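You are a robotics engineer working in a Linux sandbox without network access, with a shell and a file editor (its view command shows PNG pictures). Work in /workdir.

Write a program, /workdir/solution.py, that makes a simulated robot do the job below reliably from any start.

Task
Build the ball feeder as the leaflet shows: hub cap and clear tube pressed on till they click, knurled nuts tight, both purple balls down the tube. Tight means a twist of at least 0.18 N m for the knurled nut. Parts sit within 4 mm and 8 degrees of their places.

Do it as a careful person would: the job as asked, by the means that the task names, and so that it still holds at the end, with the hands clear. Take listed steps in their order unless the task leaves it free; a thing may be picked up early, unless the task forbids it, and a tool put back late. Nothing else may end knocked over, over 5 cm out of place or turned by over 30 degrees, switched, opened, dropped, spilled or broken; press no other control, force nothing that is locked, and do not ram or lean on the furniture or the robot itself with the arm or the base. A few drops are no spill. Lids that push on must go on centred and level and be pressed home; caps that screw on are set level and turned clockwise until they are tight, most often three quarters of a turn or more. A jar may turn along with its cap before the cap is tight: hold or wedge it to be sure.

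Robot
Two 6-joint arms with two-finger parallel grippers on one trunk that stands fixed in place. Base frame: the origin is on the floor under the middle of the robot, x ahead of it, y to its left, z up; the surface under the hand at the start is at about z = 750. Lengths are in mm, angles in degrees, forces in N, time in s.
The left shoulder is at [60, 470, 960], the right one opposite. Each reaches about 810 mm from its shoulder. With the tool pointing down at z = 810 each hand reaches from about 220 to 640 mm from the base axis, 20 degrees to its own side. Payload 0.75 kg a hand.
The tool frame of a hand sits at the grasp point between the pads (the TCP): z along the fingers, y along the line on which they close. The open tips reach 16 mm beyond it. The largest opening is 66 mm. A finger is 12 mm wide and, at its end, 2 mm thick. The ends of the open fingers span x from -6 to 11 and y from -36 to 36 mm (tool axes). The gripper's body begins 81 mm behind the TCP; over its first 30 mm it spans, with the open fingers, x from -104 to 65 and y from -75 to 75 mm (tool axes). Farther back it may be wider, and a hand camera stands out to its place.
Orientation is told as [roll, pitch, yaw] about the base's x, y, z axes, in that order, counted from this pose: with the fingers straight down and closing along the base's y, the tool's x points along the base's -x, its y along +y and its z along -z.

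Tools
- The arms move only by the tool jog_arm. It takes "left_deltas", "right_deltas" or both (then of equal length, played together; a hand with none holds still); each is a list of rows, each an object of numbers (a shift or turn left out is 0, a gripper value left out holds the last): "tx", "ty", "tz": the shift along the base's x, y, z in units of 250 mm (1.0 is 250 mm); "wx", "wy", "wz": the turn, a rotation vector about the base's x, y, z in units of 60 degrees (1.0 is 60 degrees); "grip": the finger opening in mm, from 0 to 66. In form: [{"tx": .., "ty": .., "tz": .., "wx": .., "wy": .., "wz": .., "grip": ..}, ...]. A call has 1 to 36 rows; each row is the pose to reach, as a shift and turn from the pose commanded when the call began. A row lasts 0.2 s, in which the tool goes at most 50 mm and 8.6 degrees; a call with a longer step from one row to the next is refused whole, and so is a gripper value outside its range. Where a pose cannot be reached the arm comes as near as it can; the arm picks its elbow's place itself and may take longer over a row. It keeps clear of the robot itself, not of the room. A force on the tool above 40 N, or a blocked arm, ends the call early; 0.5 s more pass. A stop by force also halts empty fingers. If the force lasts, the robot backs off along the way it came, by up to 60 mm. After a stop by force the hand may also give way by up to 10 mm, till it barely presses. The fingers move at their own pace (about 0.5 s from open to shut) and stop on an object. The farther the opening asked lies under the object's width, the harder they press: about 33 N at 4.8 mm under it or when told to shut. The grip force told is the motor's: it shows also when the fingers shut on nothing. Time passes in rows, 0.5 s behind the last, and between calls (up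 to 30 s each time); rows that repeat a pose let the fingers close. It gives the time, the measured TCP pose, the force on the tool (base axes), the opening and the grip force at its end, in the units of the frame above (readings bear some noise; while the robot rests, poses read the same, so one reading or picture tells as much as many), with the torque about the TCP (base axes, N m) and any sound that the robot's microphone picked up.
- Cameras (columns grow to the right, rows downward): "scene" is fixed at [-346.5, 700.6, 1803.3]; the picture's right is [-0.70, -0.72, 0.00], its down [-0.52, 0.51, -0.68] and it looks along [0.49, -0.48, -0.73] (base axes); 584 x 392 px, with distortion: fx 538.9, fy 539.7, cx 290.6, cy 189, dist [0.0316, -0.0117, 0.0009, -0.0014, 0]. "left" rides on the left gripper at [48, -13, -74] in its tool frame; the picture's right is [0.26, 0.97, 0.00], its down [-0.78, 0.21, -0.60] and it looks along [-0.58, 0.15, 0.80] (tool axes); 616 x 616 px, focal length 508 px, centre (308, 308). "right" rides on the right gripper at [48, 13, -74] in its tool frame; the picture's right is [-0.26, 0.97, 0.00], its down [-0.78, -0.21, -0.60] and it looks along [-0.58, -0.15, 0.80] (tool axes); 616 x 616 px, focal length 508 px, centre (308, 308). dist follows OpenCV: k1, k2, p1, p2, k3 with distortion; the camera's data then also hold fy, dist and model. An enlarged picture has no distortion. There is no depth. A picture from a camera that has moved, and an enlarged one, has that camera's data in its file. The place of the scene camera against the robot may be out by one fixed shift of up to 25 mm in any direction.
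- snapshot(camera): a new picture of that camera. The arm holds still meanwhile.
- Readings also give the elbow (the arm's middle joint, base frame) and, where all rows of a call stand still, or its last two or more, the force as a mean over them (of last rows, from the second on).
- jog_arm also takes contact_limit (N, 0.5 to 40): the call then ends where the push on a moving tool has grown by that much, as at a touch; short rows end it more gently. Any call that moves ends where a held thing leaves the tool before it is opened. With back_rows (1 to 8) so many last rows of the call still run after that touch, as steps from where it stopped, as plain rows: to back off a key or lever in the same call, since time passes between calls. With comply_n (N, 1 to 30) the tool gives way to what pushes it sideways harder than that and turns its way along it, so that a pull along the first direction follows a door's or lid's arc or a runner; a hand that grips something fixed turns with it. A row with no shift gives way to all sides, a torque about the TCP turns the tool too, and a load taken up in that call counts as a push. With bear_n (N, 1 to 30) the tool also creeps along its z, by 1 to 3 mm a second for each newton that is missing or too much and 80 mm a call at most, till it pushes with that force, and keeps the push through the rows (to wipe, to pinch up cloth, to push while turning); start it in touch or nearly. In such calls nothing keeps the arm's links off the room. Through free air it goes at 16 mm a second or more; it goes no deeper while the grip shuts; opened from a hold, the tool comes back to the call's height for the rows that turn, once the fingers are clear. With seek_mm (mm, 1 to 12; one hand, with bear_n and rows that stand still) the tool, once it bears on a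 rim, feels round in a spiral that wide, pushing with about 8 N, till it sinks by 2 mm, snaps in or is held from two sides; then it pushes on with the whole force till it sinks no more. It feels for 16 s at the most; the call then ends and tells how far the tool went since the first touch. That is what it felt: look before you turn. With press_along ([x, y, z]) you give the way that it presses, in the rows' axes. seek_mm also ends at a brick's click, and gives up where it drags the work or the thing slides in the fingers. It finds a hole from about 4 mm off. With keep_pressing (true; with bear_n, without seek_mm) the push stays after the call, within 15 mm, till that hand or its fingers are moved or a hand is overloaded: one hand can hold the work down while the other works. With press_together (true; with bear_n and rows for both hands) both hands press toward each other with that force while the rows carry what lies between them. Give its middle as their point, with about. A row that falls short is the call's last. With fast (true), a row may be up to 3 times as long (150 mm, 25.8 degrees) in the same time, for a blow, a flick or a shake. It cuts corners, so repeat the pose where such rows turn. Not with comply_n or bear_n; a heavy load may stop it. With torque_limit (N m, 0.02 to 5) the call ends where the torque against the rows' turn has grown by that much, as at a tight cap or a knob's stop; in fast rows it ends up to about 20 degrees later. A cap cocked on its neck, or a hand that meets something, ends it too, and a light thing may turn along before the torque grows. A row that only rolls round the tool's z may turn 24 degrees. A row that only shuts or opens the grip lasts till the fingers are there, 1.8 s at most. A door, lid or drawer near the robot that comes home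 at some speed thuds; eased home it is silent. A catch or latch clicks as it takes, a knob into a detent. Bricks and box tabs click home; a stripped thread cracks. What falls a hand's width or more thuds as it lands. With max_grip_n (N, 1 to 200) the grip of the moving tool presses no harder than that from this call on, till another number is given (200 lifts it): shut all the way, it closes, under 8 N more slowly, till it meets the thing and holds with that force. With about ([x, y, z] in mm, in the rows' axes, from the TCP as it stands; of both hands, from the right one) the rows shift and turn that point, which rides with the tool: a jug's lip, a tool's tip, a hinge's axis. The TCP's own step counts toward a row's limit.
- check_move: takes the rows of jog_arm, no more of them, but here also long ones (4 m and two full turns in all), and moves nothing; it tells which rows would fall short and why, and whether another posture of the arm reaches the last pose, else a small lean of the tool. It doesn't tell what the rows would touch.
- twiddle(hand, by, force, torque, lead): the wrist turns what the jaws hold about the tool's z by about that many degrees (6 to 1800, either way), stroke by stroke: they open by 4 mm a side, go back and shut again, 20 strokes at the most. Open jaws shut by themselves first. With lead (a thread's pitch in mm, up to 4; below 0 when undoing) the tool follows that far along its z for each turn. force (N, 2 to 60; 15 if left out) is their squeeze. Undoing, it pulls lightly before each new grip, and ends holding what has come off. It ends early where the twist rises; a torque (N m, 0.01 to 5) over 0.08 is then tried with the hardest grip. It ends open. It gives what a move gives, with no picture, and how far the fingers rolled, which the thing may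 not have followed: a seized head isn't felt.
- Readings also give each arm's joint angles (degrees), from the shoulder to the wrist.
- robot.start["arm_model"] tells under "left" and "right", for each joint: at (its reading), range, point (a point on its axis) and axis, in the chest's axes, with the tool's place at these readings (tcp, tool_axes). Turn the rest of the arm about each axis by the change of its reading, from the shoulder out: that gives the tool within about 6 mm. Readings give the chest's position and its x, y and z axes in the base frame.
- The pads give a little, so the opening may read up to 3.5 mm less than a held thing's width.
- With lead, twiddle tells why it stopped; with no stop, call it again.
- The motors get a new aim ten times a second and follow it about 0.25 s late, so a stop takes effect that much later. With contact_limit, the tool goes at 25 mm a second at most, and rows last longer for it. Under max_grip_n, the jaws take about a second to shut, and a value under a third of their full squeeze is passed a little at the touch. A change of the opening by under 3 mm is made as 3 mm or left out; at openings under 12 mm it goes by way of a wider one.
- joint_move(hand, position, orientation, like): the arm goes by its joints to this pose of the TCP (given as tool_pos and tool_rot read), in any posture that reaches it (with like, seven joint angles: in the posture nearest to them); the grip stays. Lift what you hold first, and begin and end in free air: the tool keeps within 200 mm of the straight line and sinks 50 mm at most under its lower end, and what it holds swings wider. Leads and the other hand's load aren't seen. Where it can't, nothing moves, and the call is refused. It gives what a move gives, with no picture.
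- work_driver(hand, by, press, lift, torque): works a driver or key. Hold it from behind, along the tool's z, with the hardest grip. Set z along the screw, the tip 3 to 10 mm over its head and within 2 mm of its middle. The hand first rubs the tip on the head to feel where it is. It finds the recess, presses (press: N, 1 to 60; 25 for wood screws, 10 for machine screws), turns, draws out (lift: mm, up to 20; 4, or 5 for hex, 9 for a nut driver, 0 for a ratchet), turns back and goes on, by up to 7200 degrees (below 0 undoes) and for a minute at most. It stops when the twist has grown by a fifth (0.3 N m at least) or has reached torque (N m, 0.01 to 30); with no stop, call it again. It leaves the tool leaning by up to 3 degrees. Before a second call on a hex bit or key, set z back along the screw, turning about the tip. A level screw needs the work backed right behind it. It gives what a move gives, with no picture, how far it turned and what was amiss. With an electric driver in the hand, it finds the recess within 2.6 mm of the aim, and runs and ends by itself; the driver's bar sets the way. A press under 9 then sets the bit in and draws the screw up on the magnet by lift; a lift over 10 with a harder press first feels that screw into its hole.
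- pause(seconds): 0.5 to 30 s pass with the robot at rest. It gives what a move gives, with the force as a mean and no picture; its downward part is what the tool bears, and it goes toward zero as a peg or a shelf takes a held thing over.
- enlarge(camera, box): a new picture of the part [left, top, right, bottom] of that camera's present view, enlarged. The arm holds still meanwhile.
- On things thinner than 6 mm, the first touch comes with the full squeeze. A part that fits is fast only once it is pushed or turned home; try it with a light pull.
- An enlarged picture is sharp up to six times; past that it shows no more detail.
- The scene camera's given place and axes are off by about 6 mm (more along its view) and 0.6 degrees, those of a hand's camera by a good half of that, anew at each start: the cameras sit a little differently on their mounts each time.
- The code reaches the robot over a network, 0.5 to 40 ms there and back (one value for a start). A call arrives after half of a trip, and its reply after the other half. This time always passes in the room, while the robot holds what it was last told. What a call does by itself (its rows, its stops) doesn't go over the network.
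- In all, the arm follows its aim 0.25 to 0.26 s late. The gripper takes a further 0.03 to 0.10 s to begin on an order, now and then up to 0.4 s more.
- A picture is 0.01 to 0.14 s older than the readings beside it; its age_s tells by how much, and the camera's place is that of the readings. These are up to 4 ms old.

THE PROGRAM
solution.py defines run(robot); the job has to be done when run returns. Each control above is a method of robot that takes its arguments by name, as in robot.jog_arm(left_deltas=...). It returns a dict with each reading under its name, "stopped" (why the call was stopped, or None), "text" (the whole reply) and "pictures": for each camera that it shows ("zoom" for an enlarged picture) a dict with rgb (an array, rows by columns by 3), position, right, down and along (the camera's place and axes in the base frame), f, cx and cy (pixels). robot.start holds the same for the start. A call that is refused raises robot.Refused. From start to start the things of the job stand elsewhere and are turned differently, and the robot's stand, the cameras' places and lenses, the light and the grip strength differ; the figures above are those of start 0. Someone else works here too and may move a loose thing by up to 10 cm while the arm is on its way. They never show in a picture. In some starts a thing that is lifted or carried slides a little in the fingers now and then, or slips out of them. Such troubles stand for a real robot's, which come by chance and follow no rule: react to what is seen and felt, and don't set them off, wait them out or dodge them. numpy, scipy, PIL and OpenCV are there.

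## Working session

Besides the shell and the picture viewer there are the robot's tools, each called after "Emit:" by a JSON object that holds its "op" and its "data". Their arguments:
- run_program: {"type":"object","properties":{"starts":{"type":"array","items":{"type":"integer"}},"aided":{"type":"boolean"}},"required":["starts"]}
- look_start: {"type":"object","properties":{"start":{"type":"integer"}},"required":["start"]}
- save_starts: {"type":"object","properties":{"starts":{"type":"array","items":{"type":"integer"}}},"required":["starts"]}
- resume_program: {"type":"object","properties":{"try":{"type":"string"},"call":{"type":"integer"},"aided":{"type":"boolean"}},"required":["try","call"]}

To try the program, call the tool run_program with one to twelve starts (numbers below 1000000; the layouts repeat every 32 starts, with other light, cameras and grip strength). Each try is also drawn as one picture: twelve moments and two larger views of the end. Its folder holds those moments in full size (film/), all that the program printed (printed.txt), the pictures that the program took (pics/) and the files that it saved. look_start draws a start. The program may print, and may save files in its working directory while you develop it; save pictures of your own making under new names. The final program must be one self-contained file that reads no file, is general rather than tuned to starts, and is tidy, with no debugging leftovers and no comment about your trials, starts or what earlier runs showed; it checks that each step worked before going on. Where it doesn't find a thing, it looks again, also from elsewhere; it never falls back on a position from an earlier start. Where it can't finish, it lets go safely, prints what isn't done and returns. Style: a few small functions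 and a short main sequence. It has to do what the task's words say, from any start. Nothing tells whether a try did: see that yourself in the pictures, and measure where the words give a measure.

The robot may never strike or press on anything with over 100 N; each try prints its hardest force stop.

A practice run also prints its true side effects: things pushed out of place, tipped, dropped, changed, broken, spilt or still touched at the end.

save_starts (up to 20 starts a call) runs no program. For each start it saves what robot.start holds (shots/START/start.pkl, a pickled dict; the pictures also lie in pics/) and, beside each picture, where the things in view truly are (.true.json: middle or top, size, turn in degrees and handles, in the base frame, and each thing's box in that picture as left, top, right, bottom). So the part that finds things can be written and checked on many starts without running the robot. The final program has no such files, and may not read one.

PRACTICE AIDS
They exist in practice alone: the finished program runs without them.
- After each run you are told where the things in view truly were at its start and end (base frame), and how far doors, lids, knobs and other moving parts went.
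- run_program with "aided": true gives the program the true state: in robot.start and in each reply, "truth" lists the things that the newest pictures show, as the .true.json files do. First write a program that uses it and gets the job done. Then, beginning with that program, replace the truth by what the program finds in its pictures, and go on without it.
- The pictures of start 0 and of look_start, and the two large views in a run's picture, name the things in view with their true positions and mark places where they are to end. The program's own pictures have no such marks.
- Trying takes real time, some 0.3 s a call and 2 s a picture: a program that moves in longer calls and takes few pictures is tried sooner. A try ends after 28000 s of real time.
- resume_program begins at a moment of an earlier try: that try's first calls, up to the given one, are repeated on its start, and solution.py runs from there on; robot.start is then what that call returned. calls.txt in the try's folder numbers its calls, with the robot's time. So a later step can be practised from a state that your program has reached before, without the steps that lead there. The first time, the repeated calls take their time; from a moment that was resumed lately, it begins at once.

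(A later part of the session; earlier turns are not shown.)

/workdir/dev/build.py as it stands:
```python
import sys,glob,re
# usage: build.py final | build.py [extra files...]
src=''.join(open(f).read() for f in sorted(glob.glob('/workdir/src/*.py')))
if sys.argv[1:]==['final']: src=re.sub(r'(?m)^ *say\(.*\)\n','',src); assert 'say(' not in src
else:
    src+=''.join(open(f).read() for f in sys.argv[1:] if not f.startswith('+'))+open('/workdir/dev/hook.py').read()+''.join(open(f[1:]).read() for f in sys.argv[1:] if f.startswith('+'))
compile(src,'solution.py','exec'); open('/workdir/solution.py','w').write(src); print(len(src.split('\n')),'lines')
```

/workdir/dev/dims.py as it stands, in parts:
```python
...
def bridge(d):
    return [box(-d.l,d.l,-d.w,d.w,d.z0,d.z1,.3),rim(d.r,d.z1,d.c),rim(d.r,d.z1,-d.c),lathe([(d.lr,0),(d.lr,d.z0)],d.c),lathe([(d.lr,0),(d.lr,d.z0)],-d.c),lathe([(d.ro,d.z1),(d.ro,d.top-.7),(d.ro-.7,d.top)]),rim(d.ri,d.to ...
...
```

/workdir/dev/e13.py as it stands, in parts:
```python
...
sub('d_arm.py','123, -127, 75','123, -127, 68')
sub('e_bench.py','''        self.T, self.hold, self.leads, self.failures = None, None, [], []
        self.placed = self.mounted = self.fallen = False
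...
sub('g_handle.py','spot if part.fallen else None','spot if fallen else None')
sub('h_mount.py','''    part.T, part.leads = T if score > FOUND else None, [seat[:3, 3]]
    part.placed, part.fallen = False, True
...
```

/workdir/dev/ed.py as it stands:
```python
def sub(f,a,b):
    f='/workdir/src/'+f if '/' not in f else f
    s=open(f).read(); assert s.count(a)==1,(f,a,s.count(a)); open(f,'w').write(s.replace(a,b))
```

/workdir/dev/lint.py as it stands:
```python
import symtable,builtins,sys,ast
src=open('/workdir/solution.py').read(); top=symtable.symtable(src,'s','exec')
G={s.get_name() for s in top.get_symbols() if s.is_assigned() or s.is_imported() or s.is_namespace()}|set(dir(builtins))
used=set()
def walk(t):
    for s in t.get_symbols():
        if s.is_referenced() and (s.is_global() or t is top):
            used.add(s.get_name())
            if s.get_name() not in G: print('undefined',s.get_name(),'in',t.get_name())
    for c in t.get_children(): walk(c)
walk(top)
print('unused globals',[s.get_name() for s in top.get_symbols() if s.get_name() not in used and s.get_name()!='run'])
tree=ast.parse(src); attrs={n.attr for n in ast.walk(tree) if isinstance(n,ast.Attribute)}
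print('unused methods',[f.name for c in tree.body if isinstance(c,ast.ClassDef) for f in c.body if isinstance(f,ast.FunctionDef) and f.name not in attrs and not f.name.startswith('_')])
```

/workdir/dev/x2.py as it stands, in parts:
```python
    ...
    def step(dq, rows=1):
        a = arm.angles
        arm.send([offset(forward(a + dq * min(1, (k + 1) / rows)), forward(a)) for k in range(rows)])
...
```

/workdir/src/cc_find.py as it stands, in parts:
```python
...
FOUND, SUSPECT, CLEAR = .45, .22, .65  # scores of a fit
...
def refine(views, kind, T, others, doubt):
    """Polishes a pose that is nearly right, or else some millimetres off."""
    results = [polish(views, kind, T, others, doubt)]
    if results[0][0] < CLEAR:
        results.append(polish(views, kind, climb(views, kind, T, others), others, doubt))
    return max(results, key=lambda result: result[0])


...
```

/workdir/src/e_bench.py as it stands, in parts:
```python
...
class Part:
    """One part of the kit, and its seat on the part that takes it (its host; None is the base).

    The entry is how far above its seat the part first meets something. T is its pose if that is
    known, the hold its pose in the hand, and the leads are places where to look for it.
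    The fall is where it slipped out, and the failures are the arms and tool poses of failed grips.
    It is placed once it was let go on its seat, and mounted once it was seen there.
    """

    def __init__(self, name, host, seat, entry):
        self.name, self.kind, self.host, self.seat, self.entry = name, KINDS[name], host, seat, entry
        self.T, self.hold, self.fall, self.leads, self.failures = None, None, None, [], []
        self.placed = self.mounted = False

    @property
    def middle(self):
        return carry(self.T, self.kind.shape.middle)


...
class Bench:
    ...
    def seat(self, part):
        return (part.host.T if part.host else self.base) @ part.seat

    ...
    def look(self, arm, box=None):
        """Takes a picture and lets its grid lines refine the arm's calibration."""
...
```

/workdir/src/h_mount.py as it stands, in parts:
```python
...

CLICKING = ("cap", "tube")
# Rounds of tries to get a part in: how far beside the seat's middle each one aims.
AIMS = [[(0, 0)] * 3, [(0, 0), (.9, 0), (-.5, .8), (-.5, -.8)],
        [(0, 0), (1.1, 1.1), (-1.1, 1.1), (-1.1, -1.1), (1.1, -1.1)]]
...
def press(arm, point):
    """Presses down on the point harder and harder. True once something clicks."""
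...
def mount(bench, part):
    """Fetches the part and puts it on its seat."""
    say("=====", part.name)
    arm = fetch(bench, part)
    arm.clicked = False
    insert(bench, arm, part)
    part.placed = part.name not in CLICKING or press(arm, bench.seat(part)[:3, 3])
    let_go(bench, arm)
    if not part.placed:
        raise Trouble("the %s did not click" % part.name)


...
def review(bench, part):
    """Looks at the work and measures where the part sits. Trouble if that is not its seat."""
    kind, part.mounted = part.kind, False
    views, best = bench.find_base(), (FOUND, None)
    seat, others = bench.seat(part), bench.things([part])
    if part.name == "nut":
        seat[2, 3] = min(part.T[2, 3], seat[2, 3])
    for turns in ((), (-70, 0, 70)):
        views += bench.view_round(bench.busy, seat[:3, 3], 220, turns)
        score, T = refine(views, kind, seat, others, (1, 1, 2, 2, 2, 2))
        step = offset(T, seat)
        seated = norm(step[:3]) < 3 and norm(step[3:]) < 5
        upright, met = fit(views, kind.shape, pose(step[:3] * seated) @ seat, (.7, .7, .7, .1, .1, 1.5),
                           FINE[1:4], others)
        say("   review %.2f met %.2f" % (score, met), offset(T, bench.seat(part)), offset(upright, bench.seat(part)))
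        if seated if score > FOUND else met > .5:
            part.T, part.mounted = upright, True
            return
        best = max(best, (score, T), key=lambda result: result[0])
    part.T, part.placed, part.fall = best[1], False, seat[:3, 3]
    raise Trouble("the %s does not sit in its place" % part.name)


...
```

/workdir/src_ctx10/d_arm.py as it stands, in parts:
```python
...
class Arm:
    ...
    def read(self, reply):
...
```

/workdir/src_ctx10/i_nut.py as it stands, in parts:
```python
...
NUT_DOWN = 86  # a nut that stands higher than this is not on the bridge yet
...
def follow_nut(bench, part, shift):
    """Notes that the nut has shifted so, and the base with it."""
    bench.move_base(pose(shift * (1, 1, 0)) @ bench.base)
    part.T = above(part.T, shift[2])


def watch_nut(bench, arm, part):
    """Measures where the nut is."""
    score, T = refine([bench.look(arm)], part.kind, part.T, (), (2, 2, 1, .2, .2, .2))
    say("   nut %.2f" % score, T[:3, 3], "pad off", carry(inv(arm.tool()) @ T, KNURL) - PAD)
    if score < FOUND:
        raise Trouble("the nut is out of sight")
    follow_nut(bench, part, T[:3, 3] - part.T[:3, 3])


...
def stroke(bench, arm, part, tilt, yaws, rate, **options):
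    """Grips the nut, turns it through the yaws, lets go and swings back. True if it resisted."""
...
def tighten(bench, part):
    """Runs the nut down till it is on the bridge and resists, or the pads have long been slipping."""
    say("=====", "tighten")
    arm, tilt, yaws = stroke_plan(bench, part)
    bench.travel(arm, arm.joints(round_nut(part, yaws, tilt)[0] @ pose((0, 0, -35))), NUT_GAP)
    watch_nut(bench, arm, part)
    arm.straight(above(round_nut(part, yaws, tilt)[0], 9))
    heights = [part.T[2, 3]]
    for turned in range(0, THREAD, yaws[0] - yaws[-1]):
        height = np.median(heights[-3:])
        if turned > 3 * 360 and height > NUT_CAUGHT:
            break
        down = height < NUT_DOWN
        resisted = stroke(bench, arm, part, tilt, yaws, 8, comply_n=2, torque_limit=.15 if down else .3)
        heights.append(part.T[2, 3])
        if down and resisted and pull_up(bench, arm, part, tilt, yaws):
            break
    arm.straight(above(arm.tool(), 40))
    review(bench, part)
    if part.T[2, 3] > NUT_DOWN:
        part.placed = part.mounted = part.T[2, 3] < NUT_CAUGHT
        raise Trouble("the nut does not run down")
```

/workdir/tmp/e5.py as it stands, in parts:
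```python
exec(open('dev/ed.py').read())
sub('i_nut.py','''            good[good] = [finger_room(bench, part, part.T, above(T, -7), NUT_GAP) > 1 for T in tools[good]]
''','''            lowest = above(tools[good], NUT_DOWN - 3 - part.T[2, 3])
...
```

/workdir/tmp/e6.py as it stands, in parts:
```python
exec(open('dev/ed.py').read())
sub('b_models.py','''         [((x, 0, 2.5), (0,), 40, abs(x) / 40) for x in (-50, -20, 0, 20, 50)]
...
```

```bash
cd /workdir && cat > tmp/e1.py <<'E'
exec(open('dev/ed.py').read())
sub('e_bench.py','''    It is placed once it was let go on its seat, and mounted once it was seen there.
''','''    It is placed once it was let go on its seat, mounted once it was seen there, and fast once it
    has clicked or run down its thread.
''')
sub('e_bench.py','self.placed = self.mounted = False','self.placed = self.mounted = self.fast = False')
sub('h_mount.py','''CLICKING = ("cap", "tube")
''','''CLICKING = ("cap", "tube")
NUT_HOME = 83.5  # the height of a nut that is down on the bridge
''')
sub('h_mount.py','''    part.placed = part.name not in CLICKING or press(arm, bench.seat(part)[:3, 3])
''','''    part.fast = part.name in CLICKING and press(arm, bench.seat(part)[:3, 3])
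    part.placed = part.fast or part.name not in CLICKING
''')
sub('h_mount.py','''    """Looks at the work and measures where the part sits. Trouble if that is not its seat."""''','''    """Measures where the part sits. Trouble if that is not its seat, which a fast part cannot leave."""''')
sub('h_mount.py','seat[2, 3] = min(part.T[2, 3], seat[2, 3])','seat[2, 3] = np.clip(part.T[2, 3], NUT_HOME, seat[2, 3])')
sub('h_mount.py','seated = norm(step[:3]) < 3 and norm(step[3:]) < 5','seated = norm(step[:2] if part.fast else step[:3]) < 3 and norm(step[3:]) < 5')
sub('h_mount.py','if seated if score > FOUND else met > .5:','if (seated if score > FOUND else met > .5) or (part.fast and turns):')
sub('i_nut.py','''    """Measures where the nut is."""
    score, T = refine([bench.look(arm)], part.kind, part.T, (), (2, 2, 1, .2, .2, .2))
''','''    """Measures where the nut is. One view tells the distance badly, but it cannot be under the bridge."""
    view = bench.look(arm)
    score, T = refine([view], part.kind, part.T, (), (2, 2, 1, .2, .2, .2))
''')
sub('i_nut.py','''    follow_nut(bench, part, T[:3, 3] - part.T[:3, 3])
''','''    sight = T[:3, 3] - view.eye
    follow_nut(bench, part, (T - part.T)[:3, 3] + sight / sight[2] * max(0, NUT_HOME - .7 - T[2, 3]))
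''')
sub('i_nut.py','''        down = height < NUT_DOWN
        resisted = stroke(bench, arm, part, tilt, yaws, 8, comply_n=2, torque_limit=.15 if down else .3)
        heights.append(part.T[2, 3])
        if down and resisted and pull_up''','''        part.fast = down = height < NUT_DOWN
        resisted = stroke(bench, arm, part, tilt, yaws, 8, comply_n=2, torque_limit=.15 if down else .3)
        heights.append(part.T[2, 3])
        if down and resisted and pull_up''')
E
python3 tmp/e1.py; grep -n "chute" runs/028_start4/log.txt | head -12 | cut -c1-200; awk '$1>=69 && $1<=88' runs/028_start4/log.txt | cut -c1-200; cat src/d_arm.py | sed -n 1,253p
```

```text
14:  34   47.0 search chute 0.92 [-24.1 136.    0.2] 0 |
59:  69  151.1 ===== chute
62:  73  156.6 search chute 0.93 [-24.  136.1   0.5] 0 |
63:  73  156.6 plan chute cost 1.2 [('left', [0.0, -12.0, 13.0], 'tilts', [5, 5], array([-22., -37.,  18.]))]
68:  77  162.2 TROUBLE the chute is not where it was
72:  87  177.5 ===== chute
75:  91  182.8 search chute 0.92 [ 19.9 170.9   0.1] 0 |
78:  95  189.4 search chute 0.92 [ 19.9 170.7  -0.6] 0 |
79:  95  189.4 plan chute cost 1.2 [('left', [0.0, -12.0, 13.0], 'tilts', [5, 5], array([-22., -37.,  18.]))]
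  69  151.1    look [ 0.45  0.16 -0.23 -0.02  0.05  0.  ]
  69  151.1    base [ 0.09 -0.01 -0.  ] at [0.02 0.11 0.01] met 0.87
  69  151.1    review 0.45 met 0.65 [ 0.4   0.48 -0.19  0.34 -0.33  2.47] [ 0.25  0.34 -0.52  0.05 -0.04  0.54]
  69  151.1 ===== chute
  71  153.5    look [ 0.05  0.12 -0.01 -0.02  0.01  0.02]
  73  156.6    look [-0.27  0.28 -0.06 -0.11 -0.01 -0.04]
  73  156.6 search chute 0.93 [-24.  136.1   0.5] 0 |
  73  156.6 plan chute cost 1.2 [('left', [0.0, -12.0, 13.0], 'tilts', [5, 5], array([-22., -37.,  18.]))]
  75  160.5    look [ 0.16 -0.2  -0.03  0.05  0.02  0.01]
  75  160.5    track 0.76 [-0.37  0.09 -0.25  0.13  0.99 -0.01]
  77  162.2    look [-0.11 -0.24 -0.29  0.06 -0.03 -0.01]
  77  162.2    track 0.42 [-0.06  0.09 -0.14 -0.06  0.26 -0.1 ]
  77  162.2 TROUBLE the chute is not where it was
  85  174.6    look [ 0.56 -0.65 -0.04  0.09  0.07  0.02]
  87  177.5    look [ 0.31  0.38 -0.28 -0.    0.03  0.01]
  87  177.5    base [ 0.15 -0.18  0.01] at [ 0.16 -0.06  0.02] met 0.83
  87  177.5 ===== chute

# ---------------------------------------------------------------- the arms

UPPER_ARM, UPPER_BEND, FOREARM, HAND_LENGTH = 305.85, 11.228, 300, 200
JOINT_LOW = np.array([-150, -60, 33, -110, 14, -168])
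JOINT_HIGH = np.array([150, 67, 158, 110, 120, 168])
JOINT_SLACK = np.array([.12, .55, .35, .1, .2, .1])
SLACK_GROWTH = np.array([0, .007, .002, 0, 0, 0])  # for each degree that the upper arm leans out
PITCH_JOINTS = np.array([0, 1, 1, 0, 1, 0])
JOINT_STIFFNESS = np.array([80, 330, 300, 60, 100, 25])  # N m per radian
ROW_KEYS = ("tx", "ty", "tz", "wx", "wy", "wz")
ROW_UNITS = np.array([250, 250, 250, 60, 60, 60])
OPEN = 66
DECK_FRONT, DECK_TOP, COLUMN_RADIUS = 123, -127, 80
# How far the joint zeros, the camera's mount and the shoulder's place may be off, and the board slide.
CALIBRATION_DOUBT = np.r_[[3] * 6, [.15] * 3, [.2] * 3, 999, 999, 10, .3, .3, .3, 3, 3, .3]


def forward(angles):
    """Tool poses in the shoulder's frame."""
    q = np.radians(angles)
    upper, fore = q[..., 1] + np.radians(UPPER_BEND), q[..., 1] + q[..., 2]
    out = UPPER_ARM * np.sin(upper) + FOREARM * np.sin(fore)
    wrist = [out * np.cos(q[..., 0]), out * np.sin(q[..., 0]),
             UPPER_ARM * np.cos(upper) + FOREARM * np.cos(fore)]
    T = np.zeros(q.shape[:-1] + (4, 4)) + np.eye(4)
    T[..., :3, :3] = (Rotation.from_euler("ZY", np.stack([q[..., 0], fore], -1))
                      * Rotation.from_euler("ZYZ", q[..., 3:])).as_matrix()
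    T[..., :3, 3] = np.stack(wrist, -1) + HAND_LENGTH * T[..., :3, 2]
    return T


def backward(T):
    """Joint angles for tool poses in the shoulder's frame; out of reach, the arm is stretched."""
    x, y, z = np.moveaxis(T[..., :3, 3] - HAND_LENGTH * T[..., :3, 2], -1, 0)
    span = (x * x + y * y + z * z - UPPER_ARM ** 2 - FOREARM ** 2) / (2 * UPPER_ARM * FOREARM)
    elbow, swing = np.arccos(np.clip(span, -1, .985)), np.arctan2(y, x)
    upper = np.arctan2(np.hypot(x, y), z) - np.arctan2(FOREARM * np.sin(elbow),
                                                       UPPER_ARM + FOREARM * np.cos(elbow))
    c, s, cf, sf = np.cos(swing), np.sin(swing), np.cos(upper + elbow), np.sin(upper + elbow)
    axes = np.array([[c * cf, s * cf, -sf], [-s, c, 0 * c], [c * sf, s * sf, cf]])
    Q = np.moveaxis(axes, (0, 1), (-2, -1)) @ T[..., :3, :3]
    angles = [swing, upper, elbow, np.arctan2(Q[..., 1, 2], Q[..., 0, 2]),
              np.arccos(np.clip(Q[..., 2, 2], -1, 1)), np.arctan2(Q[..., 2, 1], -Q[..., 2, 0])]
    return np.degrees(np.stack(angles, -1)) + (0, -UPPER_BEND, UPPER_BEND, 0, 0, 0)


def deck_room(T):
    """How far the hand is from the robot's deck and the arm's column, for tool poses in the shoulder's frame."""
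    x, y, z = np.moveaxis(T[..., :3, :3] @ HAND_POINTS.T + T[..., :3, 3:], -2, 0)
    return np.minimum(np.maximum(x - DECK_FRONT, z - DECK_TOP), np.hypot(x, y) - COLUMN_RADIUS).min(-1)


def between(corners, step=.5):
    """A dense path of joint angles through the corners."""
    legs = [np.linspace(a, b, int(np.abs(b - a).max() / step) + 2) for a, b in zip(corners, corners[1:])]
    return np.vstack(legs)


class Arm:
    """One arm: its readings, its calibration against the bench, and its moves."""

    def __init__(self, robot, side):
        self.robot, self.side, self.sign = robot, side, 1 if side == "left" else -1
        self.shoulder = np.array([60, 470 * self.sign, 960])
        self.slack, self.held, self.fixes, self.mat_tone = np.zeros(6), None, [], None
        self.clicked, self.older_fixes = False, 0
        self.read(robot.start)
        self.aimed = self.angles
        given = View(robot.start["pictures"][side]).given
        self.mount = inv(pose(self.shoulder) @ forward(self.angles)) @ given
        self.expected = np.r_[np.zeros(12), self.shoulder - (470, -40, 757), np.zeros(6)]
        self.calibration = self.expected.copy()

    def read(self, reply):
        T = pose(np.array(reply[self.side + "_tool_pos"]) - self.shoulder)
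        T[:3, :3] = Rotation.from_euler("xyz", reply[self.side + "_tool_rot"], degrees=True).as_matrix()
        self.angles, self.reply = backward(T @ FINGERS_DOWN), reply
        self.clicked |= "snap" in str(reply.get("heard"))
        self.gap = reply[self.side + "_finger_gap"]
        self.force = np.array(reply[self.side + "_contact_force"])
        self.torque = np.array(reply[self.side + "_ft_torque"])
        return reply

    def tool(self, angles=None, calibration=None):
        """Where the tool truly is at these joint readings."""
        x = self.calibration if calibration is None else calibration
        return pose(x[12:15], x[15:18]) @ forward((self.angles if angles is None else angles) + x[:6])

    def camera(self, angles, calibration=None):
        x = self.calibration if calibration is None else calibration
        return self.tool(angles, x) @ pose(x[6:9], x[9:12]) @ self.mount

    def joints(self, T):
        x = self.calibration
        return backward(inv(pose(x[12:15], x[15:18])) @ T) - x[:6]

    def room(self, angles):
        """The room to the deck, both as the robot reckons it and as it truly is."""
        return np.minimum(deck_room(forward(angles)), deck_room(forward(angles + self.calibration[:6])))

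    def strain(self, angles):
        """A cost that grows toward the joints' limits and the deck, and is infinite beyond them."""
        room = np.minimum(angles - JOINT_LOW, JOINT_HIGH - angles) / (20, 6, 14, 70, 20, 30)
        room = np.concatenate([room, self.room(angles)[..., None] / 24], -1)
        return np.where((room > 0).all(-1), (np.maximum(0, 1 - room) ** 2).sum(-1), np.inf)

    def add_fix(self, angles, T, information):
        """Takes in a measured pose of the camera."""
        spread = inv(information + np.eye(6) * 1e-3) + np.diag(np.repeat([.15, .03], 3) ** 2)
        self.fixes.append((angles, T, np.linalg.cholesky(inv(spread)).T))
        self.recalibrate(angles)

    def fixed_poses(self, calibration):
        """The measured poses of the camera, the older ones as they are after the work board's slide."""
        x, y, angle = calibration[18:]
        poses = np.array([T for _, T, _ in self.fixes])
        poses[:self.older_fixes] = pose((x, y, 0), (0, 0, angle)) @ poses[:self.older_fixes]
        return poses

    def allow_slide(self):
        """Notes that the work board may have slid on the table since the fixes so far."""
        poses = self.fixed_poses(self.calibration)
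        self.fixes = [(angles, T, weight) for (angles, _, weight), T in zip(self.fixes, poses)]
        self.older_fixes, self.calibration[18:] = len(poses), 0

    def recalibrate(self, angles):
        """Fits the calibration to all fixes, most closely to those near these joint angles."""
        readings, _, weights = map(np.array, zip(*self.fixes))
        near = np.exp(-(norm(readings - angles, axis=1) / 25) ** 2)
        weights = weights * (.3 + .7 * near)[:, None, None]

        def misfit(x):
            errors = weights @ offset(self.camera(readings, x), self.fixed_poses(x))[..., None]
            return np.r_[errors.ravel(), (x - self.expected) / CALIBRATION_DOUBT]

        self.calibration = least_squares(misfit, self.calibration, loss="soft_l1", f_scale=1.5).x

    def learn_mount(self, views):
        """Finds the open fingers in the views, which tells where the tool is for the camera."""
        tips = Shape([finger(side, np.add(FINGER_TIP, (0, self.gap / 2, 0))) for side in (-1, 1)])
        keep = tips.edges[:, 2] > -15
        tips.edges, tips.is_hole = tips.edges[keep], tips.is_hole[keep]
        for view in views:
            view.T, view.fingers = self.mount, []
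        shifts = patch(9, .75, np.arange(-18, 18.1, 1.5)) @ self.mount[:3, :3].T
        scores = sum(view.contrast(tips, np.eye(4), "grey", shifts, band=1)[0] for view in views)
        T, met = fit(views, tips, pose(shifts[scores.argmax()]), [2, 2, 2, .3, .3, .3],
                     (1.2, .8, .6, .4, .4))
        if met > .7:
            self.expected[6:12] = offset(inv(T), np.eye(4))
            self.calibration[6:12] = self.expected[6:12]
            self.recalibrate(self.angles)
        return met > .7

    def picture(self, box=None):
        """A new view, posed as the calibration has it."""
        if box is None:
            picture = self.robot.snapshot(camera=self.side)["pictures"][self.side]
        else:
            picture = self.robot.enlarge(camera=self.side, box=box)["pictures"]["zoom"]
        view = View(picture, self.mat_tone)
        self.mat_tone = view.mat_tone
        view.angles = self.angles = backward(pose(-self.shoulder) @ view.given @ inv(self.mount))
        self.place(view)
        return view

    def place(self, view):
        view.T = self.camera(view.angles)
        tool = inv(view.T) @ self.tool(view.angles)
        view.fingers = [(FINGERS[k], tool @ pose((0, k * self.gap / 2, 0))) for k in (-1, 1)]
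        if self.held:
            view.fingers.append((self.held.kind.shape, tool @ self.held.hold))

    def send(self, steps, grip=None, **options):
        """One call of the arm: steps are shifts and turns from the pose commanded last."""
        rows = [dict(zip(ROW_KEYS, (step / ROW_UNITS).tolist())) for step in steps]
        if grip is not None:
            rows[0]["grip"] = float(np.clip(grip, 0, OPEN))
        try:
            reply = self.read(self.robot.jog_arm(**{self.side + "_deltas": rows}, **options))
        except self.robot.Refused as refusal:
            raise Trouble("a move was refused: %s" % refusal)
        if reply["stopped"] or "out of reach" in reply["text"]:
            self.aimed, self.slack = self.angles, np.zeros(6)
            why = reply["stopped"] or "out of reach"
            raise (Resisted if "torque grew" in why else Trouble)("the %s arm: %s" % (self.side, why))
        if self.lost_hold():
            raise Trouble("the %s slipped out of the fingers" % self.held.name)

    def lost_hold(self):
        return self.held is not None and self.gap < self.held.width - 4

    def origin(self, trust):
        """Where a move starts: with full trust at the readings, with none where the last was aimed."""
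        return self.aimed + trust * (self.angles - self.aimed)

    def follow(self, path, pace=40., trust=1., led=1, **options):
        """Runs along a dense path of joint angles, leading the led joints by their friction's slack."""
        path = np.vstack([self.origin(trust), path])
        aims, haste = [path[0] + self.slack], 3 if options.get("fast") else 1
        for before, after in zip(path, path[1:]):
            band = JOINT_SLACK + SLACK_GROWTH * max(after[1], 0)
            self.slack = np.clip(self.slack + 4 * led * (after - before), -band, band)
            aims.append(after + self.slack)
        aims, self.aimed = np.array(aims), path[-1]
        steps = offset(forward(aims[1:]), forward(aims[:-1]))
        spent = np.maximum(norm(steps[:, :3], axis=1) / pace, norm(steps[:, 3:], axis=1) / min(pace, 8))
        spent = np.r_[0, np.cumsum(spent / haste + 1e-9)]
        speeds = np.ones(int(spent[-1] + 1.9))
        speeds[[0, -1]] = .55
        marks = np.r_[0, np.cumsum(speeds), speeds.sum()] * spent[-1] / speeds.sum()
        poses = forward(np.array([np.interp(marks, spent, joint) for joint in aims.T]).T)
        for first in range(0, len(poses) - 1, 36):
            self.send(offset(poses[first + 1:first + 37], poses[first]), **options)

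    def straight(self, *goals, pace=10., trust=1., **options):
        """Moves the tool along straight lines through the poses."""
        path, start = [], self.tool(self.origin(trust))
        for goal in goals:
            step = offset(goal, start)
            n = int(norm(step) / 2) + 2
            path += [moved(start, step * k / n) for k in range(1, n + 1)]
            start = goal
        self.follow(self.joints(np.array(path)), pace, trust, **options)

    def shift(self, step, pace=6.):
        """Moves the command on by the step, whatever holds the tool up."""
        self.straight(moved(self.tool(self.aimed), step), pace=pace, trust=0)

    def correct(self, step):
        """Shifts the tool by a small step. It goes up and down for it, since joints at rest stick."""
        aim = moved(self.tool(self.aimed), step)
        self.straight(above(aim, 10), aim, pace=5, trust=0, led=PITCH_JOINTS)

    def aim_at(self, angles):
        poses = forward(np.linspace(self.aimed, angles, 4))
        self.aimed = angles
        self.send(offset(poses[1:], poses[0]))

    def push(self, point, force):
        """Leads the soft joints on, so that the point pushes harder by about this force."""
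        local = carry(inv(self.tool()), point)
        shifts = np.array([carry(T, local) - point for T in self.tool(self.angles + .01 * np.eye(6))])
        self.aim_at(self.aimed + np.degrees(shifts @ force / np.radians(.01) / 1000 / JOINT_STIFFNESS))

    def relax(self):
        """Takes the command back to where the tool is, so that it presses on nothing."""
        self.aimed, self.slack = self.aimed + self.slack, np.zeros(6)
        self.aim_at(self.angles)

    def grip(self, opening, rows=1, **options):
        self.send(np.zeros((rows, 6)), opening, **options)
```

```bash
cd /workdir && python3 dev/build.py && python3 dev/lint.py && cp -r src src_run029
```

```text
2124 lines
unused globals ['FINGER_ROOT', 'BOTH_Y', 'BOTH_X', '_os', '_TRUTH', '_keep', 'a', 'b']
unused methods []
```

Emit:
{"op": "run_program", "data": {"starts": [9,10,12,13,15,51], "aided": true}}

```text
start 9: the program ran to its end; ended at 1293 s after 696 calls; force stops 0; side effects: none; picture: runs/029_start9/film.png
truly, at the start (base frame, mm): servo middle [425.0, 238.0, 795.0], turned -105.0 degrees; ball chute middle [347.0, 194.0, 771.0], turned -163.0 degrees; shelf plate middle [425.0, -160.0, 767.0], turned -90.0 degrees; pocket wheel middle [350.0, 415.0, 770.0], turned 14.0 degrees; tube bridge middle [343.0, -173.0, 774.0], turned -101.0 degrees; purple ball middle [293.0, 150.0, 766.0], turned 43.0 degrees; purple ball middle [294.0, 87.0, 766.0], turned 90.0 degrees; knurled nut middle [229.0, -73.0, 764.0], turned -84.0 degrees; knurled nut middle [276.0, -98.0, 764.0], turned -89.0 degrees; hub cap middle [256.0, 145.0, 764.0], turned 104.0 degrees; clear tube middle [276.0, 254.0, 770.0], turned 51.0 degrees; feeder base middle [390.0, 60.0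, 807.0], turned -90.0 degrees; green work board middle [340.0, 60.0, 757.0], turned -90.0 degrees; ball feeder leaflet middle [572.0, 30.0, 883.0], turned -90.0 degrees; craft stick middle [495.0, -350.0, 751.0], turned -78.0 degrees
truly, at the end (base frame, mm): servo middle [393.0, 69.0, 813.0], turned -93.0 degrees; ball chute middle [369.0, 23.0, 789.0], turned -93.0 degrees; shelf plate middle [425.0, 57.0, 810.0], turned -92.0 degrees; pocket wheel middle [393.0, 59.0, 829.0], turned 87.0 degrees; tube bridge middle [424.0, 57.0, 830.0], turned -92.0 degrees; purple ball middle [423.0, 56.0, 841.0], turned 136.0 degrees; knurled nut middle [427.0, 119.0, 848.0], turned 148.0 degrees; knurled nut middle [422.0, -5.0, 848.0], turned 91.0 degrees; hub cap middle [393.0, 59.0, 851.0], turned -138.0 degrees; clear tube middle [424.0, 57.0, 867.0], turned -178.0 degrees; space key middle [625.0, 454.0, 854.0], slid to -0.0 (shut 0.0, open 2.0); Z key middle [604.0, 524.0, 854.0], slid to -0.0 (shut 0.0, open 2.0); X key middle [613.0, 510.0, 854.0], slid to -0.0 (shut 0.0, open 2.0); left shift key middle [588.0, 546.0, 854.0], slid to -0.0 (shut 0.0, open 2.0); C key middle [623.0, 496.0, 854.0], slid to -0.0 (shut 0.0, open 2.0); V key middle [633.0, 483.0, 854.0], slid to -0.0 (shut 0.0, open 2.0)
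truly, parts that move: left shift key slides from 0 (shut) to 2 (open) mm: -0 at the start, -0 to -0 on the way, -0 at the end; Z key slides from 0 (shut) to 2 (open) mm: -0 at the start, -0 to -0 on the way, -0 at the end; fn key slides from 0 (shut) to 2 (open) mm: -0 at the start, -0 to -0 on the way, -0 at the end; alt key slides from 0 (shut) to 2 (open) mm: -0 at the start, -0 to -0 on the way, -0 at the end; space key slides from 0 (shut) to 2 (open) mm: -0 at the start, -0 to -0 on the way, -0 at the end; X key slides from 0 (shut) to 2 (open) mm: -0 at the start, -0 to -0 on the way, -0 at the end; carrying handle turns from 0 (shut) to 90 (open) degrees: 0 at the start, 0 to 0 on the way, 0 at the end; left arrow key slides from 0 (shut) to 2 (open) mm: -0 at the start, -0 to -0 on the way, -0 at the end
The ball feeder is built.

start 10: the program ran to its end; ended at 1981 s after 1053 calls; force stops 0; side effects: none; picture: runs/029_start10/film.png
truly, at the start (base frame, mm): servo middle [572.0, 57.0, 795.0], turned -5.0 degrees; ball chute middle [469.0, 91.0, 771.0], turned -133.0 degrees; shelf plate middle [575.0, -310.0, 767.0], turned -90.0 degrees; pocket wheel middle [566.0, 210.0, 772.0], turned -20.0 degrees; tube bridge middle [477.0, -264.0, 774.0], turned -48.0 degrees; purple ball middle [385.0, 205.0, 766.0], turned -95.0 degrees; purple ball middle [484.0, 157.0, 766.0], turned 162.0 degrees; knurled nut middle [371.0, -362.0, 764.0], turned 160.0 degrees; knurled nut middle [463.0, -422.0, 764.0], turned -4.0 degrees; hub cap middle [398.0, 268.0, 759.0], turned -6.0 degrees; clear tube middle [379.0, -115.0, 770.0], turned 2.0 degrees; green work board middle [490.0, -90.0, 757.0], turned -90.0 degrees; feeder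 base middle [540.0, -90.0, 807.0], turned -90.0 degrees; craft stick middle [645.0, -500.0, 751.0], turned -78.0 degrees; green ball middle [690.0, -587.0, 769.0], turned 90.0 degrees; ball feeder leaflet middle [722.0, -120.0, 883.0], turned -90.0 degrees
truly, at the end (base frame, mm): servo middle [543.0, -63.0, 813.0], turned -116.0 degrees; ball chute middle [503.0, -95.0, 789.0], turned -116.0 degrees; shelf plate middle [567.0, -86.0, 810.0], turned -115.0 degrees; pocket wheel middle [539.0, -71.0, 829.0], turned -114.0 degrees; tube bridge middle [568.0, -85.0, 830.0], turned -116.0 degrees; purple ball middle [567.0, -86.0, 841.0], turned 3.0 degrees; knurled nut middle [595.0, -30.0, 848.0], turned -38.0 degrees; knurled nut middle [541.0, -142.0, 848.0], turned -95.0 degrees; hub cap middle [539.0, -72.0, 851.0], turned 111.0 degrees; clear tube middle [568.0, -85.0, 867.0], turned -103.0 degrees; craft stick middle [645.0, -500.0, 751.0], turned -78.0 degrees; pencil middle [630.0, 540.0, 754.0], turned -70.0 degrees; cardboard sheet middle [470.0, 632.0, 751.0], turned -82.0 degrees; green ball middle [690.0, -587.0, 769.0], turned 90.0 degrees; ball dish middle [695.0, -600.0, 768.0], turned -90.0 degrees; blue ball middle [708.0, -595.0, 769.0], turned 90.0 degrees
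truly, parts that move: carrying handle turns from 0 (shut) to 90 (open) degrees: 0 at the start, 0 to 0 on the way, 0 at the end; space key slides from 0 (shut) to 2 (open) mm: -0 at the start, -0 to -0 on the way, -0 at the end; ctrl key slides from 0 (shut) to 2 (open) mm: -0 at the start, -0 to -0 on the way, -0 at the end; fn key slides from 0 (shut) to 2 (open) mm: -0 at the start, -0 to -0 on the way, -0 at the end; alt key slides from 0 (shut) to 2 (open) mm: -0 at the start, -0 to -0 on the way, -0 at the end; left shift key slides from 0 (shut) to 2 (open) mm: -0 at the start, -0 to -0 on the way, -0 at the end; Z key slides from 0 (shut) to 2 (open) mm: -0 at the start, -0 to -0 on the way, -0 at the end; X key slides from 0 (shut) to 2 (open) mm: -0 at the start, -0 to -0 on the way, -0 at the end
shelf: the right arm: stopped in row 4 (right hand): the arm was blocked; the commanded pose is now the measured one
The ball feeder is built.

start 12: the program ran to its end; ended at 1460 s after 766 calls; force stops 0; side effects: none; picture: runs/029_start12/film.png
truly, at the start (base frame, mm): servo middle [359.0, 348.0, 760.0], turned -14.0 degrees; ball chute middle [254.0, 126.0, 771.0], turned 179.0 degrees; shelf plate middle [425.0, -260.0, 767.0], turned -90.0 degrees; pocket wheel middle [390.0, 220.0, 772.0], turned -78.0 degrees; tube bridge middle [352.0, -260.0, 774.0], turned -90.0 degrees; purple ball middle [427.0, 311.0, 759.0], turned -32.0 degrees; purple ball middle [421.0, 119.0, 766.0], turned 135.0 degrees; knurled nut middle [222.0, -151.0, 764.0], turned 163.0 degrees; knurled nut middle [221.0, -69.0, 764.0], turned -119.0 degrees; hub cap middle [368.0, 89.0, 764.0], turned 152.0 degrees; clear tube middle [297.0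, 28.0, 770.0], turned 24.0 degrees; feeder base middle [390.0, -40.0, 807.0], turned -90.0 degrees; green work board middle [340.0, -40.0, 757.0], turned -90.0 degrees; ball feeder leaflet middle [572.0, -70.0, 883.0], turned -90.0 degrees; left arrow key middle [661.0, 303.0, 854.0], slid to -0.0 (shut 0.0, open 2.0); up arrow key middle [673.0, 286.0, 854.0], slid to -0.0 (shut 0.0, open 2.0)
truly, at the end (base frame, mm): servo middle [397.0, -34.0, 813.0], turned -91.0 degrees; ball chute middle [374.0, -80.0, 789.0], turned -92.0 degrees; shelf plate middle [429.0, -44.0, 810.0], turned -92.0 degrees; pocket wheel middle [397.0, -44.0, 829.0], turned -2.0 degrees; tube bridge middle [429.0, -44.0, 830.0], turned 89.0 degrees; purple ball middle [429.0, -43.0, 841.0], turned 138.0 degrees; knurled nut middle [428.0, -106.0, 848.0], turned 11.0 degrees; knurled nut middle [431.0, 18.0, 848.0], turned -57.0 degrees; hub cap middle [397.0, -44.0, 851.0], turned 172.0 degrees; clear tube middle [429.0, -44.0, 867.0], turned -156.0 degrees; ctrl key middle [565.0, 440.0, 854.0], slid to -0.0 (shut 0.0, open 2.0); fn key middle [577.0, 423.0, 854.0], slid to -0.0 (shut 0.0, open 2.0); alt key middle [589.0, 406.0, 854.0], slid to -0.0 (shut 0.0, open 2.0); left shift key middle [588.0, 446.0, 854.0], slid to -0.0 (shut 0.0, open 2.0); Z key middle [604.0, 424.0, 854.0], slid to -0.0 (shut 0.0, open 2.0); caps key middle [605.0, 462.0, 854.0], slid to -0.0 (shut 0.0, open 2.0)
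truly, parts that move: left arrow key slides from 0 (shut) to 2 (open) mm: -0 at the start, -0 to -0 on the way, -0 at the end; up arrow key slides from 0 (shut) to 2 (open) mm: -0 at the start, -0 to -0 on the way, -0 at the end; ctrl key slides from 0 (shut) to 2 (open) mm: -0 at the start, -0 to -0 on the way, -0 at the end; fn key slides from 0 (shut) to 2 (open) mm: -0 at the start, -0 to -0 on the way, -0 at the end; alt key slides from 0 (shut) to 2 (open) mm: -0 at the start, -0 to -0 on the way, -0 at the end; left shift key slides from 0 (shut) to 2 (open) mm: -0 at the start, -0 to -0 on the way, -0 at the end; Z key slides from 0 (shut) to 2 (open) mm: -0 at the start, -0 to -0 on the way, -0 at the end; caps key slides from 0 (shut) to 2 (open) mm: -0 at the start, -0 to -0 on the way, -0 at the end
The ball feeder is built.

start 13: the program ran to its end; ended at 1589 s after 847 calls; force stops 2, the hardest at 40 N; side effects: none; picture: runs/029_start13/film.png
truly, at the start (base frame, mm): servo middle [473.0, 88.0, 795.0], turned -63.0 degrees; ball chute middle [329.0, -90.0, 771.0], turned 73.0 degrees; shelf plate middle [475.0, -310.0, 767.0], turned -90.0 degrees; pocket wheel middle [457.0, 201.0, 772.0], turned 51.0 degrees; tube bridge middle [402.0, -310.0, 774.0], turned -90.0 degrees; purple ball middle [283.0, -15.0, 766.0], turned -126.0 degrees; purple ball middle [287.0, 213.0, 766.0], turned 12.0 degrees; knurled nut middle [336.0, -163.0, 764.0], turned 118.0 degrees; knurled nut middle [339.0, -220.0, 764.0], turned 37.0 degrees; hub cap middle [278.0, 26.0, 764.0], turned 136.0 degrees; clear tube middle [281.0, -215.0, 770.0], turned -9.0 degrees; green work board middle [390.0, -90.0, 757.0], turned -90.0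 degrees; feeder base middle [440.0, -90.0, 807.0], turned -90.0 degrees; ball feeder leaflet middle [622.0, -120.0, 883.0], turned -90.0 degrees; carrying handle middle [677.0, 242.0, 793.0], turned to 0.0 degrees (shut 0.0, open 90.0); left arrow key middle [711.0, 253.0, 854.0], slid to -0.0 (shut 0.0, open 2.0)
truly, at the end (base frame, mm): servo middle [449.0, -115.0, 813.0], turned -122.0 degrees; ball chute middle [406.0, -144.0, 789.0], turned -122.0 degrees; shelf plate middle [470.0, -141.0, 810.0], turned 58.0 degrees; pocket wheel middle [443.0, -124.0, 829.0], turned -31.0 degrees; tube bridge middle [471.0, -141.0, 830.0], turned -122.0 degrees; purple ball middle [472.0, -142.0, 841.0], turned 64.0 degrees; purple ball middle [470.0, -139.0, 822.0], turned 90.0 degrees; knurled nut middle [504.0, -88.0, 848.0], turned 56.0 degrees; knurled nut middle [439.0, -193.0, 848.0], turned -27.0 degrees; hub cap middle [443.0, -124.0, 851.0], turned 68.0 degrees; clear tube middle [471.0, -141.0, 867.0], turned -57.0 degrees; ctrl key middle [615.0, 390.0, 854.0], slid to -0.0 (shut 0.0, open 2.0); fn key middle [627.0, 373.0, 854.0], slid to -0.0 (shut 0.0, open 2.0); left shift key middle [638.0, 396.0, 854.0], slid to -0.0 (shut 0.0, open 2.0); alt key middle [639.0, 356.0, 854.0], slid to -0.0 (shut 0.0, open 2.0); caps key middle [655.0, 412.0, 854.0], slid to -0.0 (shut 0.0, open 2.0)
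truly, parts that move: carrying handle turns from 0 (shut) to 90 (open) degrees: 0 at the start, 0 to 0 on the way, 0 at the end; left arrow key slides from 0 (shut) to 2 (open) mm: -0 at the start, -0 to -0 on the way, -0 at the end; ctrl key slides from 0 (shut) to 2 (open) mm: -0 at the start, -0 to -0 on the way, -0 at the end; fn key slides from 0 (shut) to 2 (open) mm: -0 at the start, -0 to -0 on the way, -0 at the end; alt key slides from 0 (shut) to 2 (open) mm: -0 at the start, -0 to -0 on the way, -0 at the end; left shift key slides from 0 (shut) to 2 (open) mm: -0 at the start, -0 to -0 on the way, -0 at the end; Z key slides from 0 (shut) to 2 (open) mm: -0 at the start, -0 to -0 on the way, -0 at the end; caps key slides from 0 (shut) to 2 (open) mm: -0 at the start, -0 to -0 on the way, -0 at the end
servo: the right arm: stopped in row 10 (right hand): the held thing left the tool; the commanded pose is now the measured one
shelf: the right arm: stopped in row 4 (right hand): the force on the tool passed its limit at 40 N (the readings are from after the stop); the commanded pose is now the measured one
shelf: the right arm: stopped in row 4 (right hand): the arm was blocked; the commanded pose is now the measured one
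shelf: the right arm: stopped in row 4 (right hand): the force on the tool passed its limit at 40 N (the readings are from after the stop); the commanded pose is now the measured one
The ball feeder is built.

start 15: the program ran to its end; ended at 433 s after 214 calls; force stops 0; side effects: none; picture: runs/029_start15/film.png
truly, at the start (base frame, mm): servo middle [393.0, 46.0, 795.0], turned 26.0 degrees; ball chute middle [283.0, 20.0, 771.0], turned 91.0 degrees; shelf plate middle [425.0, -360.0, 767.0], turned -90.0 degrees; pocket wheel middle [415.0, 139.0, 772.0], turned -111.0 degrees; tube bridge middle [257.0, -222.0, 774.0], turned -87.0 degrees; purple ball middle [274.0, 199.0, 766.0], turned 73.0 degrees; knurled nut middle [275.0, -107.0, 764.0], turned -122.0 degrees; knurled nut middle [376.0, -257.0, 764.0], turned -65.0 degrees; hub cap middle [216.0, -48.0, 764.0], turned -28.0 degrees; clear tube middle [256.0, -419.0, 770.0], turned 13.0 degrees; green work board middle [340.0, -140.0, 757.0], turned -90.0 degrees; feeder base middle [390.0, -140.0, 807.0], turned -90.0 degrees; ball feeder leaflet middle [572.0, -170.0, 883.0], turned -90.0 degrees; craft stick middle [495.0, -550.0, 751.0], turned -78.0 degrees
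truly, at the end (base frame, mm): servo middle [390.0, -130.0, 813.0], turned -90.0 degrees; ball chute middle [340.0, -46.0, 771.0], turned 90.0 degrees; shelf plate middle [425.0, -360.0, 767.0], turned -90.0 degrees; pocket wheel middle [415.0, 139.0, 772.0], turned -111.0 degrees; tube bridge middle [257.0, -222.0, 774.0], turned -87.0 degrees; purple ball middle [223.0, 337.0, 759.0], turned -12.0 degrees; purple ball middle [274.0, 199.0, 766.0], turned 73.0 degrees; knurled nut middle [275.0, -107.0, 764.0], turned -123.0 degrees; knurled nut middle [376.0, -257.0, 764.0], turned -65.0 degrees; hub cap middle [216.0, -48.0, 764.0], turned -29.0 degrees; clear tube middle [258.0, -422.0, 770.0], turned -54.0 degrees; ctrl key middle [565.0, 340.0, 854.0], slid to -0.0 (shut 0.0, open 2.0); left shift key middle [588.0, 346.0, 854.0], slid to -0.0 (shut 0.0, open 2.0); fn key middle [577.0, 323.0, 854.0], slid to -0.0 (shut 0.0, open 2.0); caps key middle [604.0, 363.0, 854.0], slid to -0.0 (shut 0.0, open 2.0); alt key middle [589.0, 306.0, 854.0], slid to -0.0 (shut 0.0, open 2.0)
truly, parts that move: ctrl key slides from 0 (shut) to 2 (open) mm: -0 at the start, -0 to -0 on the way, -0 at the end; fn key slides from 0 (shut) to 2 (open) mm: -0 at the start, -0 to -0 on the way, -0 at the end; alt key slides from 0 (shut) to 2 (open) mm: -0 at the start, -0 to -0 on the way, -0 at the end; left shift key slides from 0 (shut) to 2 (open) mm: -0 at the start, -0 to -0 on the way, -0 at the end; Z key slides from 0 (shut) to 2 (open) mm: -0 at the start, -0 to -0 on the way, -0 at the end; X key slides from 0 (shut) to 2 (open) mm: -0 at the start, -0 to -0 on the way, -0 at the end; space key slides from 0 (shut) to 2 (open) mm: -0 at the start, -0 to -0 on the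 way, -0 at the end; caps key slides from 0 (shut) to 2 (open) mm: -0 at the start, -0 to -0 on the way, -0 at the end
chute: the chute is not where it was
chute: no way to carry the chute
chute: no way to carry the chute
chute: no way to carry the chute
chute: no way to carry the chute
chute: no way to carry the chute
chute: no way to carry the chute
Not done: chute, shelf, wheel, cap, bridge, nut, nut, tube, ball, ball

start 51: the program ran to its end; ended at 1750 s after 1004 calls; force stops 0; side effects: none; picture: runs/029_start51/film.png
truly, at the start (base frame, mm): servo middle [569.0, 123.0, 795.0], turned 93.0 degrees; ball chute middle [464.0, 82.0, 771.0], turned 68.0 degrees; shelf plate middle [575.0, -260.0, 767.0], turned -90.0 degrees; pocket wheel middle [528.0, 265.0, 772.0], turned -97.0 degrees; tube bridge middle [451.0, -314.0, 774.0], turned -19.0 degrees; purple ball middle [397.0, 154.0, 766.0], turned 169.0 degrees; purple ball middle [606.0, 248.0, 766.0], turned 150.0 degrees; knurled nut middle [445.0, -81.0, 764.0], turned -93.0 degrees; knurled nut middle [382.0, -105.0, 764.0], turned -54.0 degrees; hub cap middle [440.0, -1.0, 764.0], turned 93.0 degrees; clear tube middle [564.0, -371.0, 770.0], turned 82.0 degrees; green work board middle [490.0, -40.0, 757.0], turned -90.0 degrees; feeder base middle [540.0, -40.0, 807.0], turned -90.0 degrees; ball feeder leaflet middle [722.0, -70.0, 883.0], turned -90.0 degrees
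truly, at the end (base frame, mm): servo middle [556.0, -32.0, 813.0], turned -96.0 degrees; ball chute middle [530.0, -77.0, 789.0], turned -96.0 degrees; shelf plate middle [587.0, -46.0, 810.0], turned -95.0 degrees; pocket wheel middle [556.0, -42.0, 829.0], turned 174.0 degrees; tube bridge middle [587.0, -45.0, 830.0], turned 84.0 degrees; purple ball middle [586.0, -45.0, 841.0], turned 170.0 degrees; knurled nut middle [593.0, 16.0, 848.0], turned 141.0 degrees; knurled nut middle [581.0, -107.0, 848.0], turned 95.0 degrees; hub cap middle [555.0, -42.0, 851.0], turned 79.0 degrees; clear tube middle [587.0, -45.0, 867.0], turned -99.0 degrees; ctrl key middle [715.0, 440.0, 854.0], slid to -0.0 (shut 0.0, open 2.0); fn key middle [727.0, 423.0, 854.0], slid to -0.0 (shut 0.0, open 2.0); alt key middle [739.0, 406.0, 854.0], slid to -0.0 (shut 0.0, open 2.0); left shift key middle [738.0, 446.0, 854.0], slid to -0.0 (shut 0.0, open 2.0); craft stick middle [645.0, -450.0, 751.0], turned -78.0 degrees; Z key middle [754.0, 424.0, 854.0], slid to -0.0 (shut 0.0, open 2.0)
truly, parts that move: ctrl key slides from 0 (shut) to 2 (open) mm: -0 at the start, -0 to -0 on the way, -0 at the end; fn key slides from 0 (shut) to 2 (open) mm: -0 at the start, -0 to -0 on the way, -0 at the end; alt key slides from 0 (shut) to 2 (open) mm: -0 at the start, -0 to -0 on the way, -0 at the end; left shift key slides from 0 (shut) to 2 (open) mm: -0 at the start, -0 to -0 on the way, -0 at the end; Z key slides from 0 (shut) to 2 (open) mm: -0 at the start, -0 to -0 on the way, -0 at the end; X key slides from 0 (shut) to 2 (open) mm: -0 at the start, -0 to -0 on the way, -0 at the end; caps key slides from 0 (shut) to 2 (open) mm: -0 at the start, -0 to -0 on the way, -0 at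 the end; carrying handle turns from 0 (shut) to 90 (open) degrees: 0 at the start, 0 to 0 on the way, 0 at the end
tube: the tube is not where it was
The ball feeder is built.
```

```bash
cd /workdir; python3 dev/over.py 029 | cut -c1-1100; grep -n "===== shelf" runs/029_start13/log.txt | head; 
```

```text
--- start 9 [' 696 1292.8 cpu 128.400542875']
servo@34  in-0.4 rv.54/.60 | chute@66  in-0.5 rv.75/.69 | shelf@96  in-0.1 rv.84/.98 | wheel@135  in1.2 rv.85/.81 | cap@164  in0.6 rv.73/.78 | bridge@192  in0.0 rv.86/.81 | nut@227  in-0.6 rv.72/.68 | tighten@258 left tilt 0 sweep 170 ............R..R rv.74/.64 | nut@379  in0.3 rv.72/.73 | tighten@414 right tilt 15 sweep 110 ...................R..R rv.79/.75 | tube@588  r in0.3 pppp rv.39/.81 | ball@637  in-1.4 | ball@662  in-3.0 balls [0.18 0.31]
--- start 10 ['1053 1981.3 cpu 165.66092659699999']
servo@36   in-0.9 rv.57/.79 | chute@93   in-0.5 rv.89/.89 | shelf@146  rrr !!the right arm: stopped in row 4 (right h | shelf@219  in0.6 rv.77/.99 | wheel@262   in0.4 rv.82/.78 | cap@320  in1.2 pp rv.82/.82 | bridge@357  in0.3 rv.80/.76 | nut@394  in-0.7 rv.75/.72 | tighten@425 right tilt 40 sweep 70 .................................R..R rv.83/.80 | nut@705  r in-2.0 rv.72/.71 | tighten@754 right tilt 15 sweep 130 .................R..R rv.75/.73 | tube@913  in0.1 pppp rv.42/.89 | ball@949   in0.0 | ball@992   in-0.9 balls [0.11 0.14]
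--- start 12 [' 766 1459.5 cpu 112.13598293499999']
servo@34  in0.4 rv.56/.72 | chute@69  rrrrr in-0.0 rv.82/.87 | shelf@154  in0.7 rv.85/.98 | wheel@188  in0.4 rv.87/.83 | cap@219  in0.4 rv.76/.80 | bridge@246  in-0.1 rv.86/.81 | nut@278  in-0.4 rv.73/.63 | tighten@308 left tilt 10 sweep 130 ................R..R rv.71/.64 | nut@460  r in-0.4 rv.75/.75 | tighten@493 right tilt 0 sweep 170 ............R...RR.R rv.72/.74 | tube@643  rr in0.7 ppp rv.41/.92 | ball@710  in-1.8 | ball@734  in-1.6 balls [0.22 0.34]
--- start 13 [' 847 1588.6 cpu 183.47722969']
servo@36  !!the right arm: stopped in row 10 (right  LOST | servo@60   in1.5 rv.45/.71 rv.52/.72 | chute@127  in-0.8 rv.82/.51 | shelf@156  r SLID !!the right arm: stopped in row 4 (right h SLID | shelf@238  in-0.4 rv.89/.98 | wheel@273  SLID in0.7 rv.88/.87 | cap@303  in1.0 pp rv.89/.91 | bridge@336  in-0.1 rv.81/.76 | nut@367  in-0.6 rv.69/.71 | tighten@398 right tilt 10 sweep 130 ................R..R rv.70/.69 | nut@546  in-0.6 rv.68/.60 | tighten@598 right tilt 0 sweep 170 ............R..R rv.65/.63 | tube@726  in0.6 ppp rv.41/.88 | ball@763   in-2.3 | ball@815  in-1.6 balls [0.06 0.09]
--- start 15 [' 214  432.8 cpu 131.069497261']
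servo@36  in-0.3 rv.49/.73 rv.56/.79 | chute@75  !!the chute is not where it was | chute@95 !!no way to carry the chute | chute@113 !!no way to carry the chute | chute@147 !!no way to carry the chute | chute@159 !!no way to carry the chute | chute@171 !!no way to carry the chute | chute@205 !!no way to carry the chute
--- start 51 ['1004 1749.8 cpu 121.062178172']
servo@34   in0.2 rv.53/.82 | chute@89   r in-0.3 rv.92/.95 | shelf@151  in0.0 rv.82/.95 | wheel@191  in-0.4 rv.87/.92 | cap@226  in0.7 p rv.93/.96 | bridge@258  in-0.1 rv.79/.74 | nut@287  in0.5 rv.72/.53 | tighten@321 left tilt 40 sweep 70 ................................R...R..R rv.80/.84 | nut@624  in-0.6 rv.76/.75 | tighten@652 right tilt 35 sweep 90 ........................R...R..R rv.70/.61 | tube@897  !!the tube is not where it was | tube@911  in-0.3 ppp rv.39/.71 | ball@943  in-0.7 | ball@970  SLID in1.8 balls [0.11 0.13]
133: 156  339.7 ===== shelf
240: 238  482.4 ===== shelf
```

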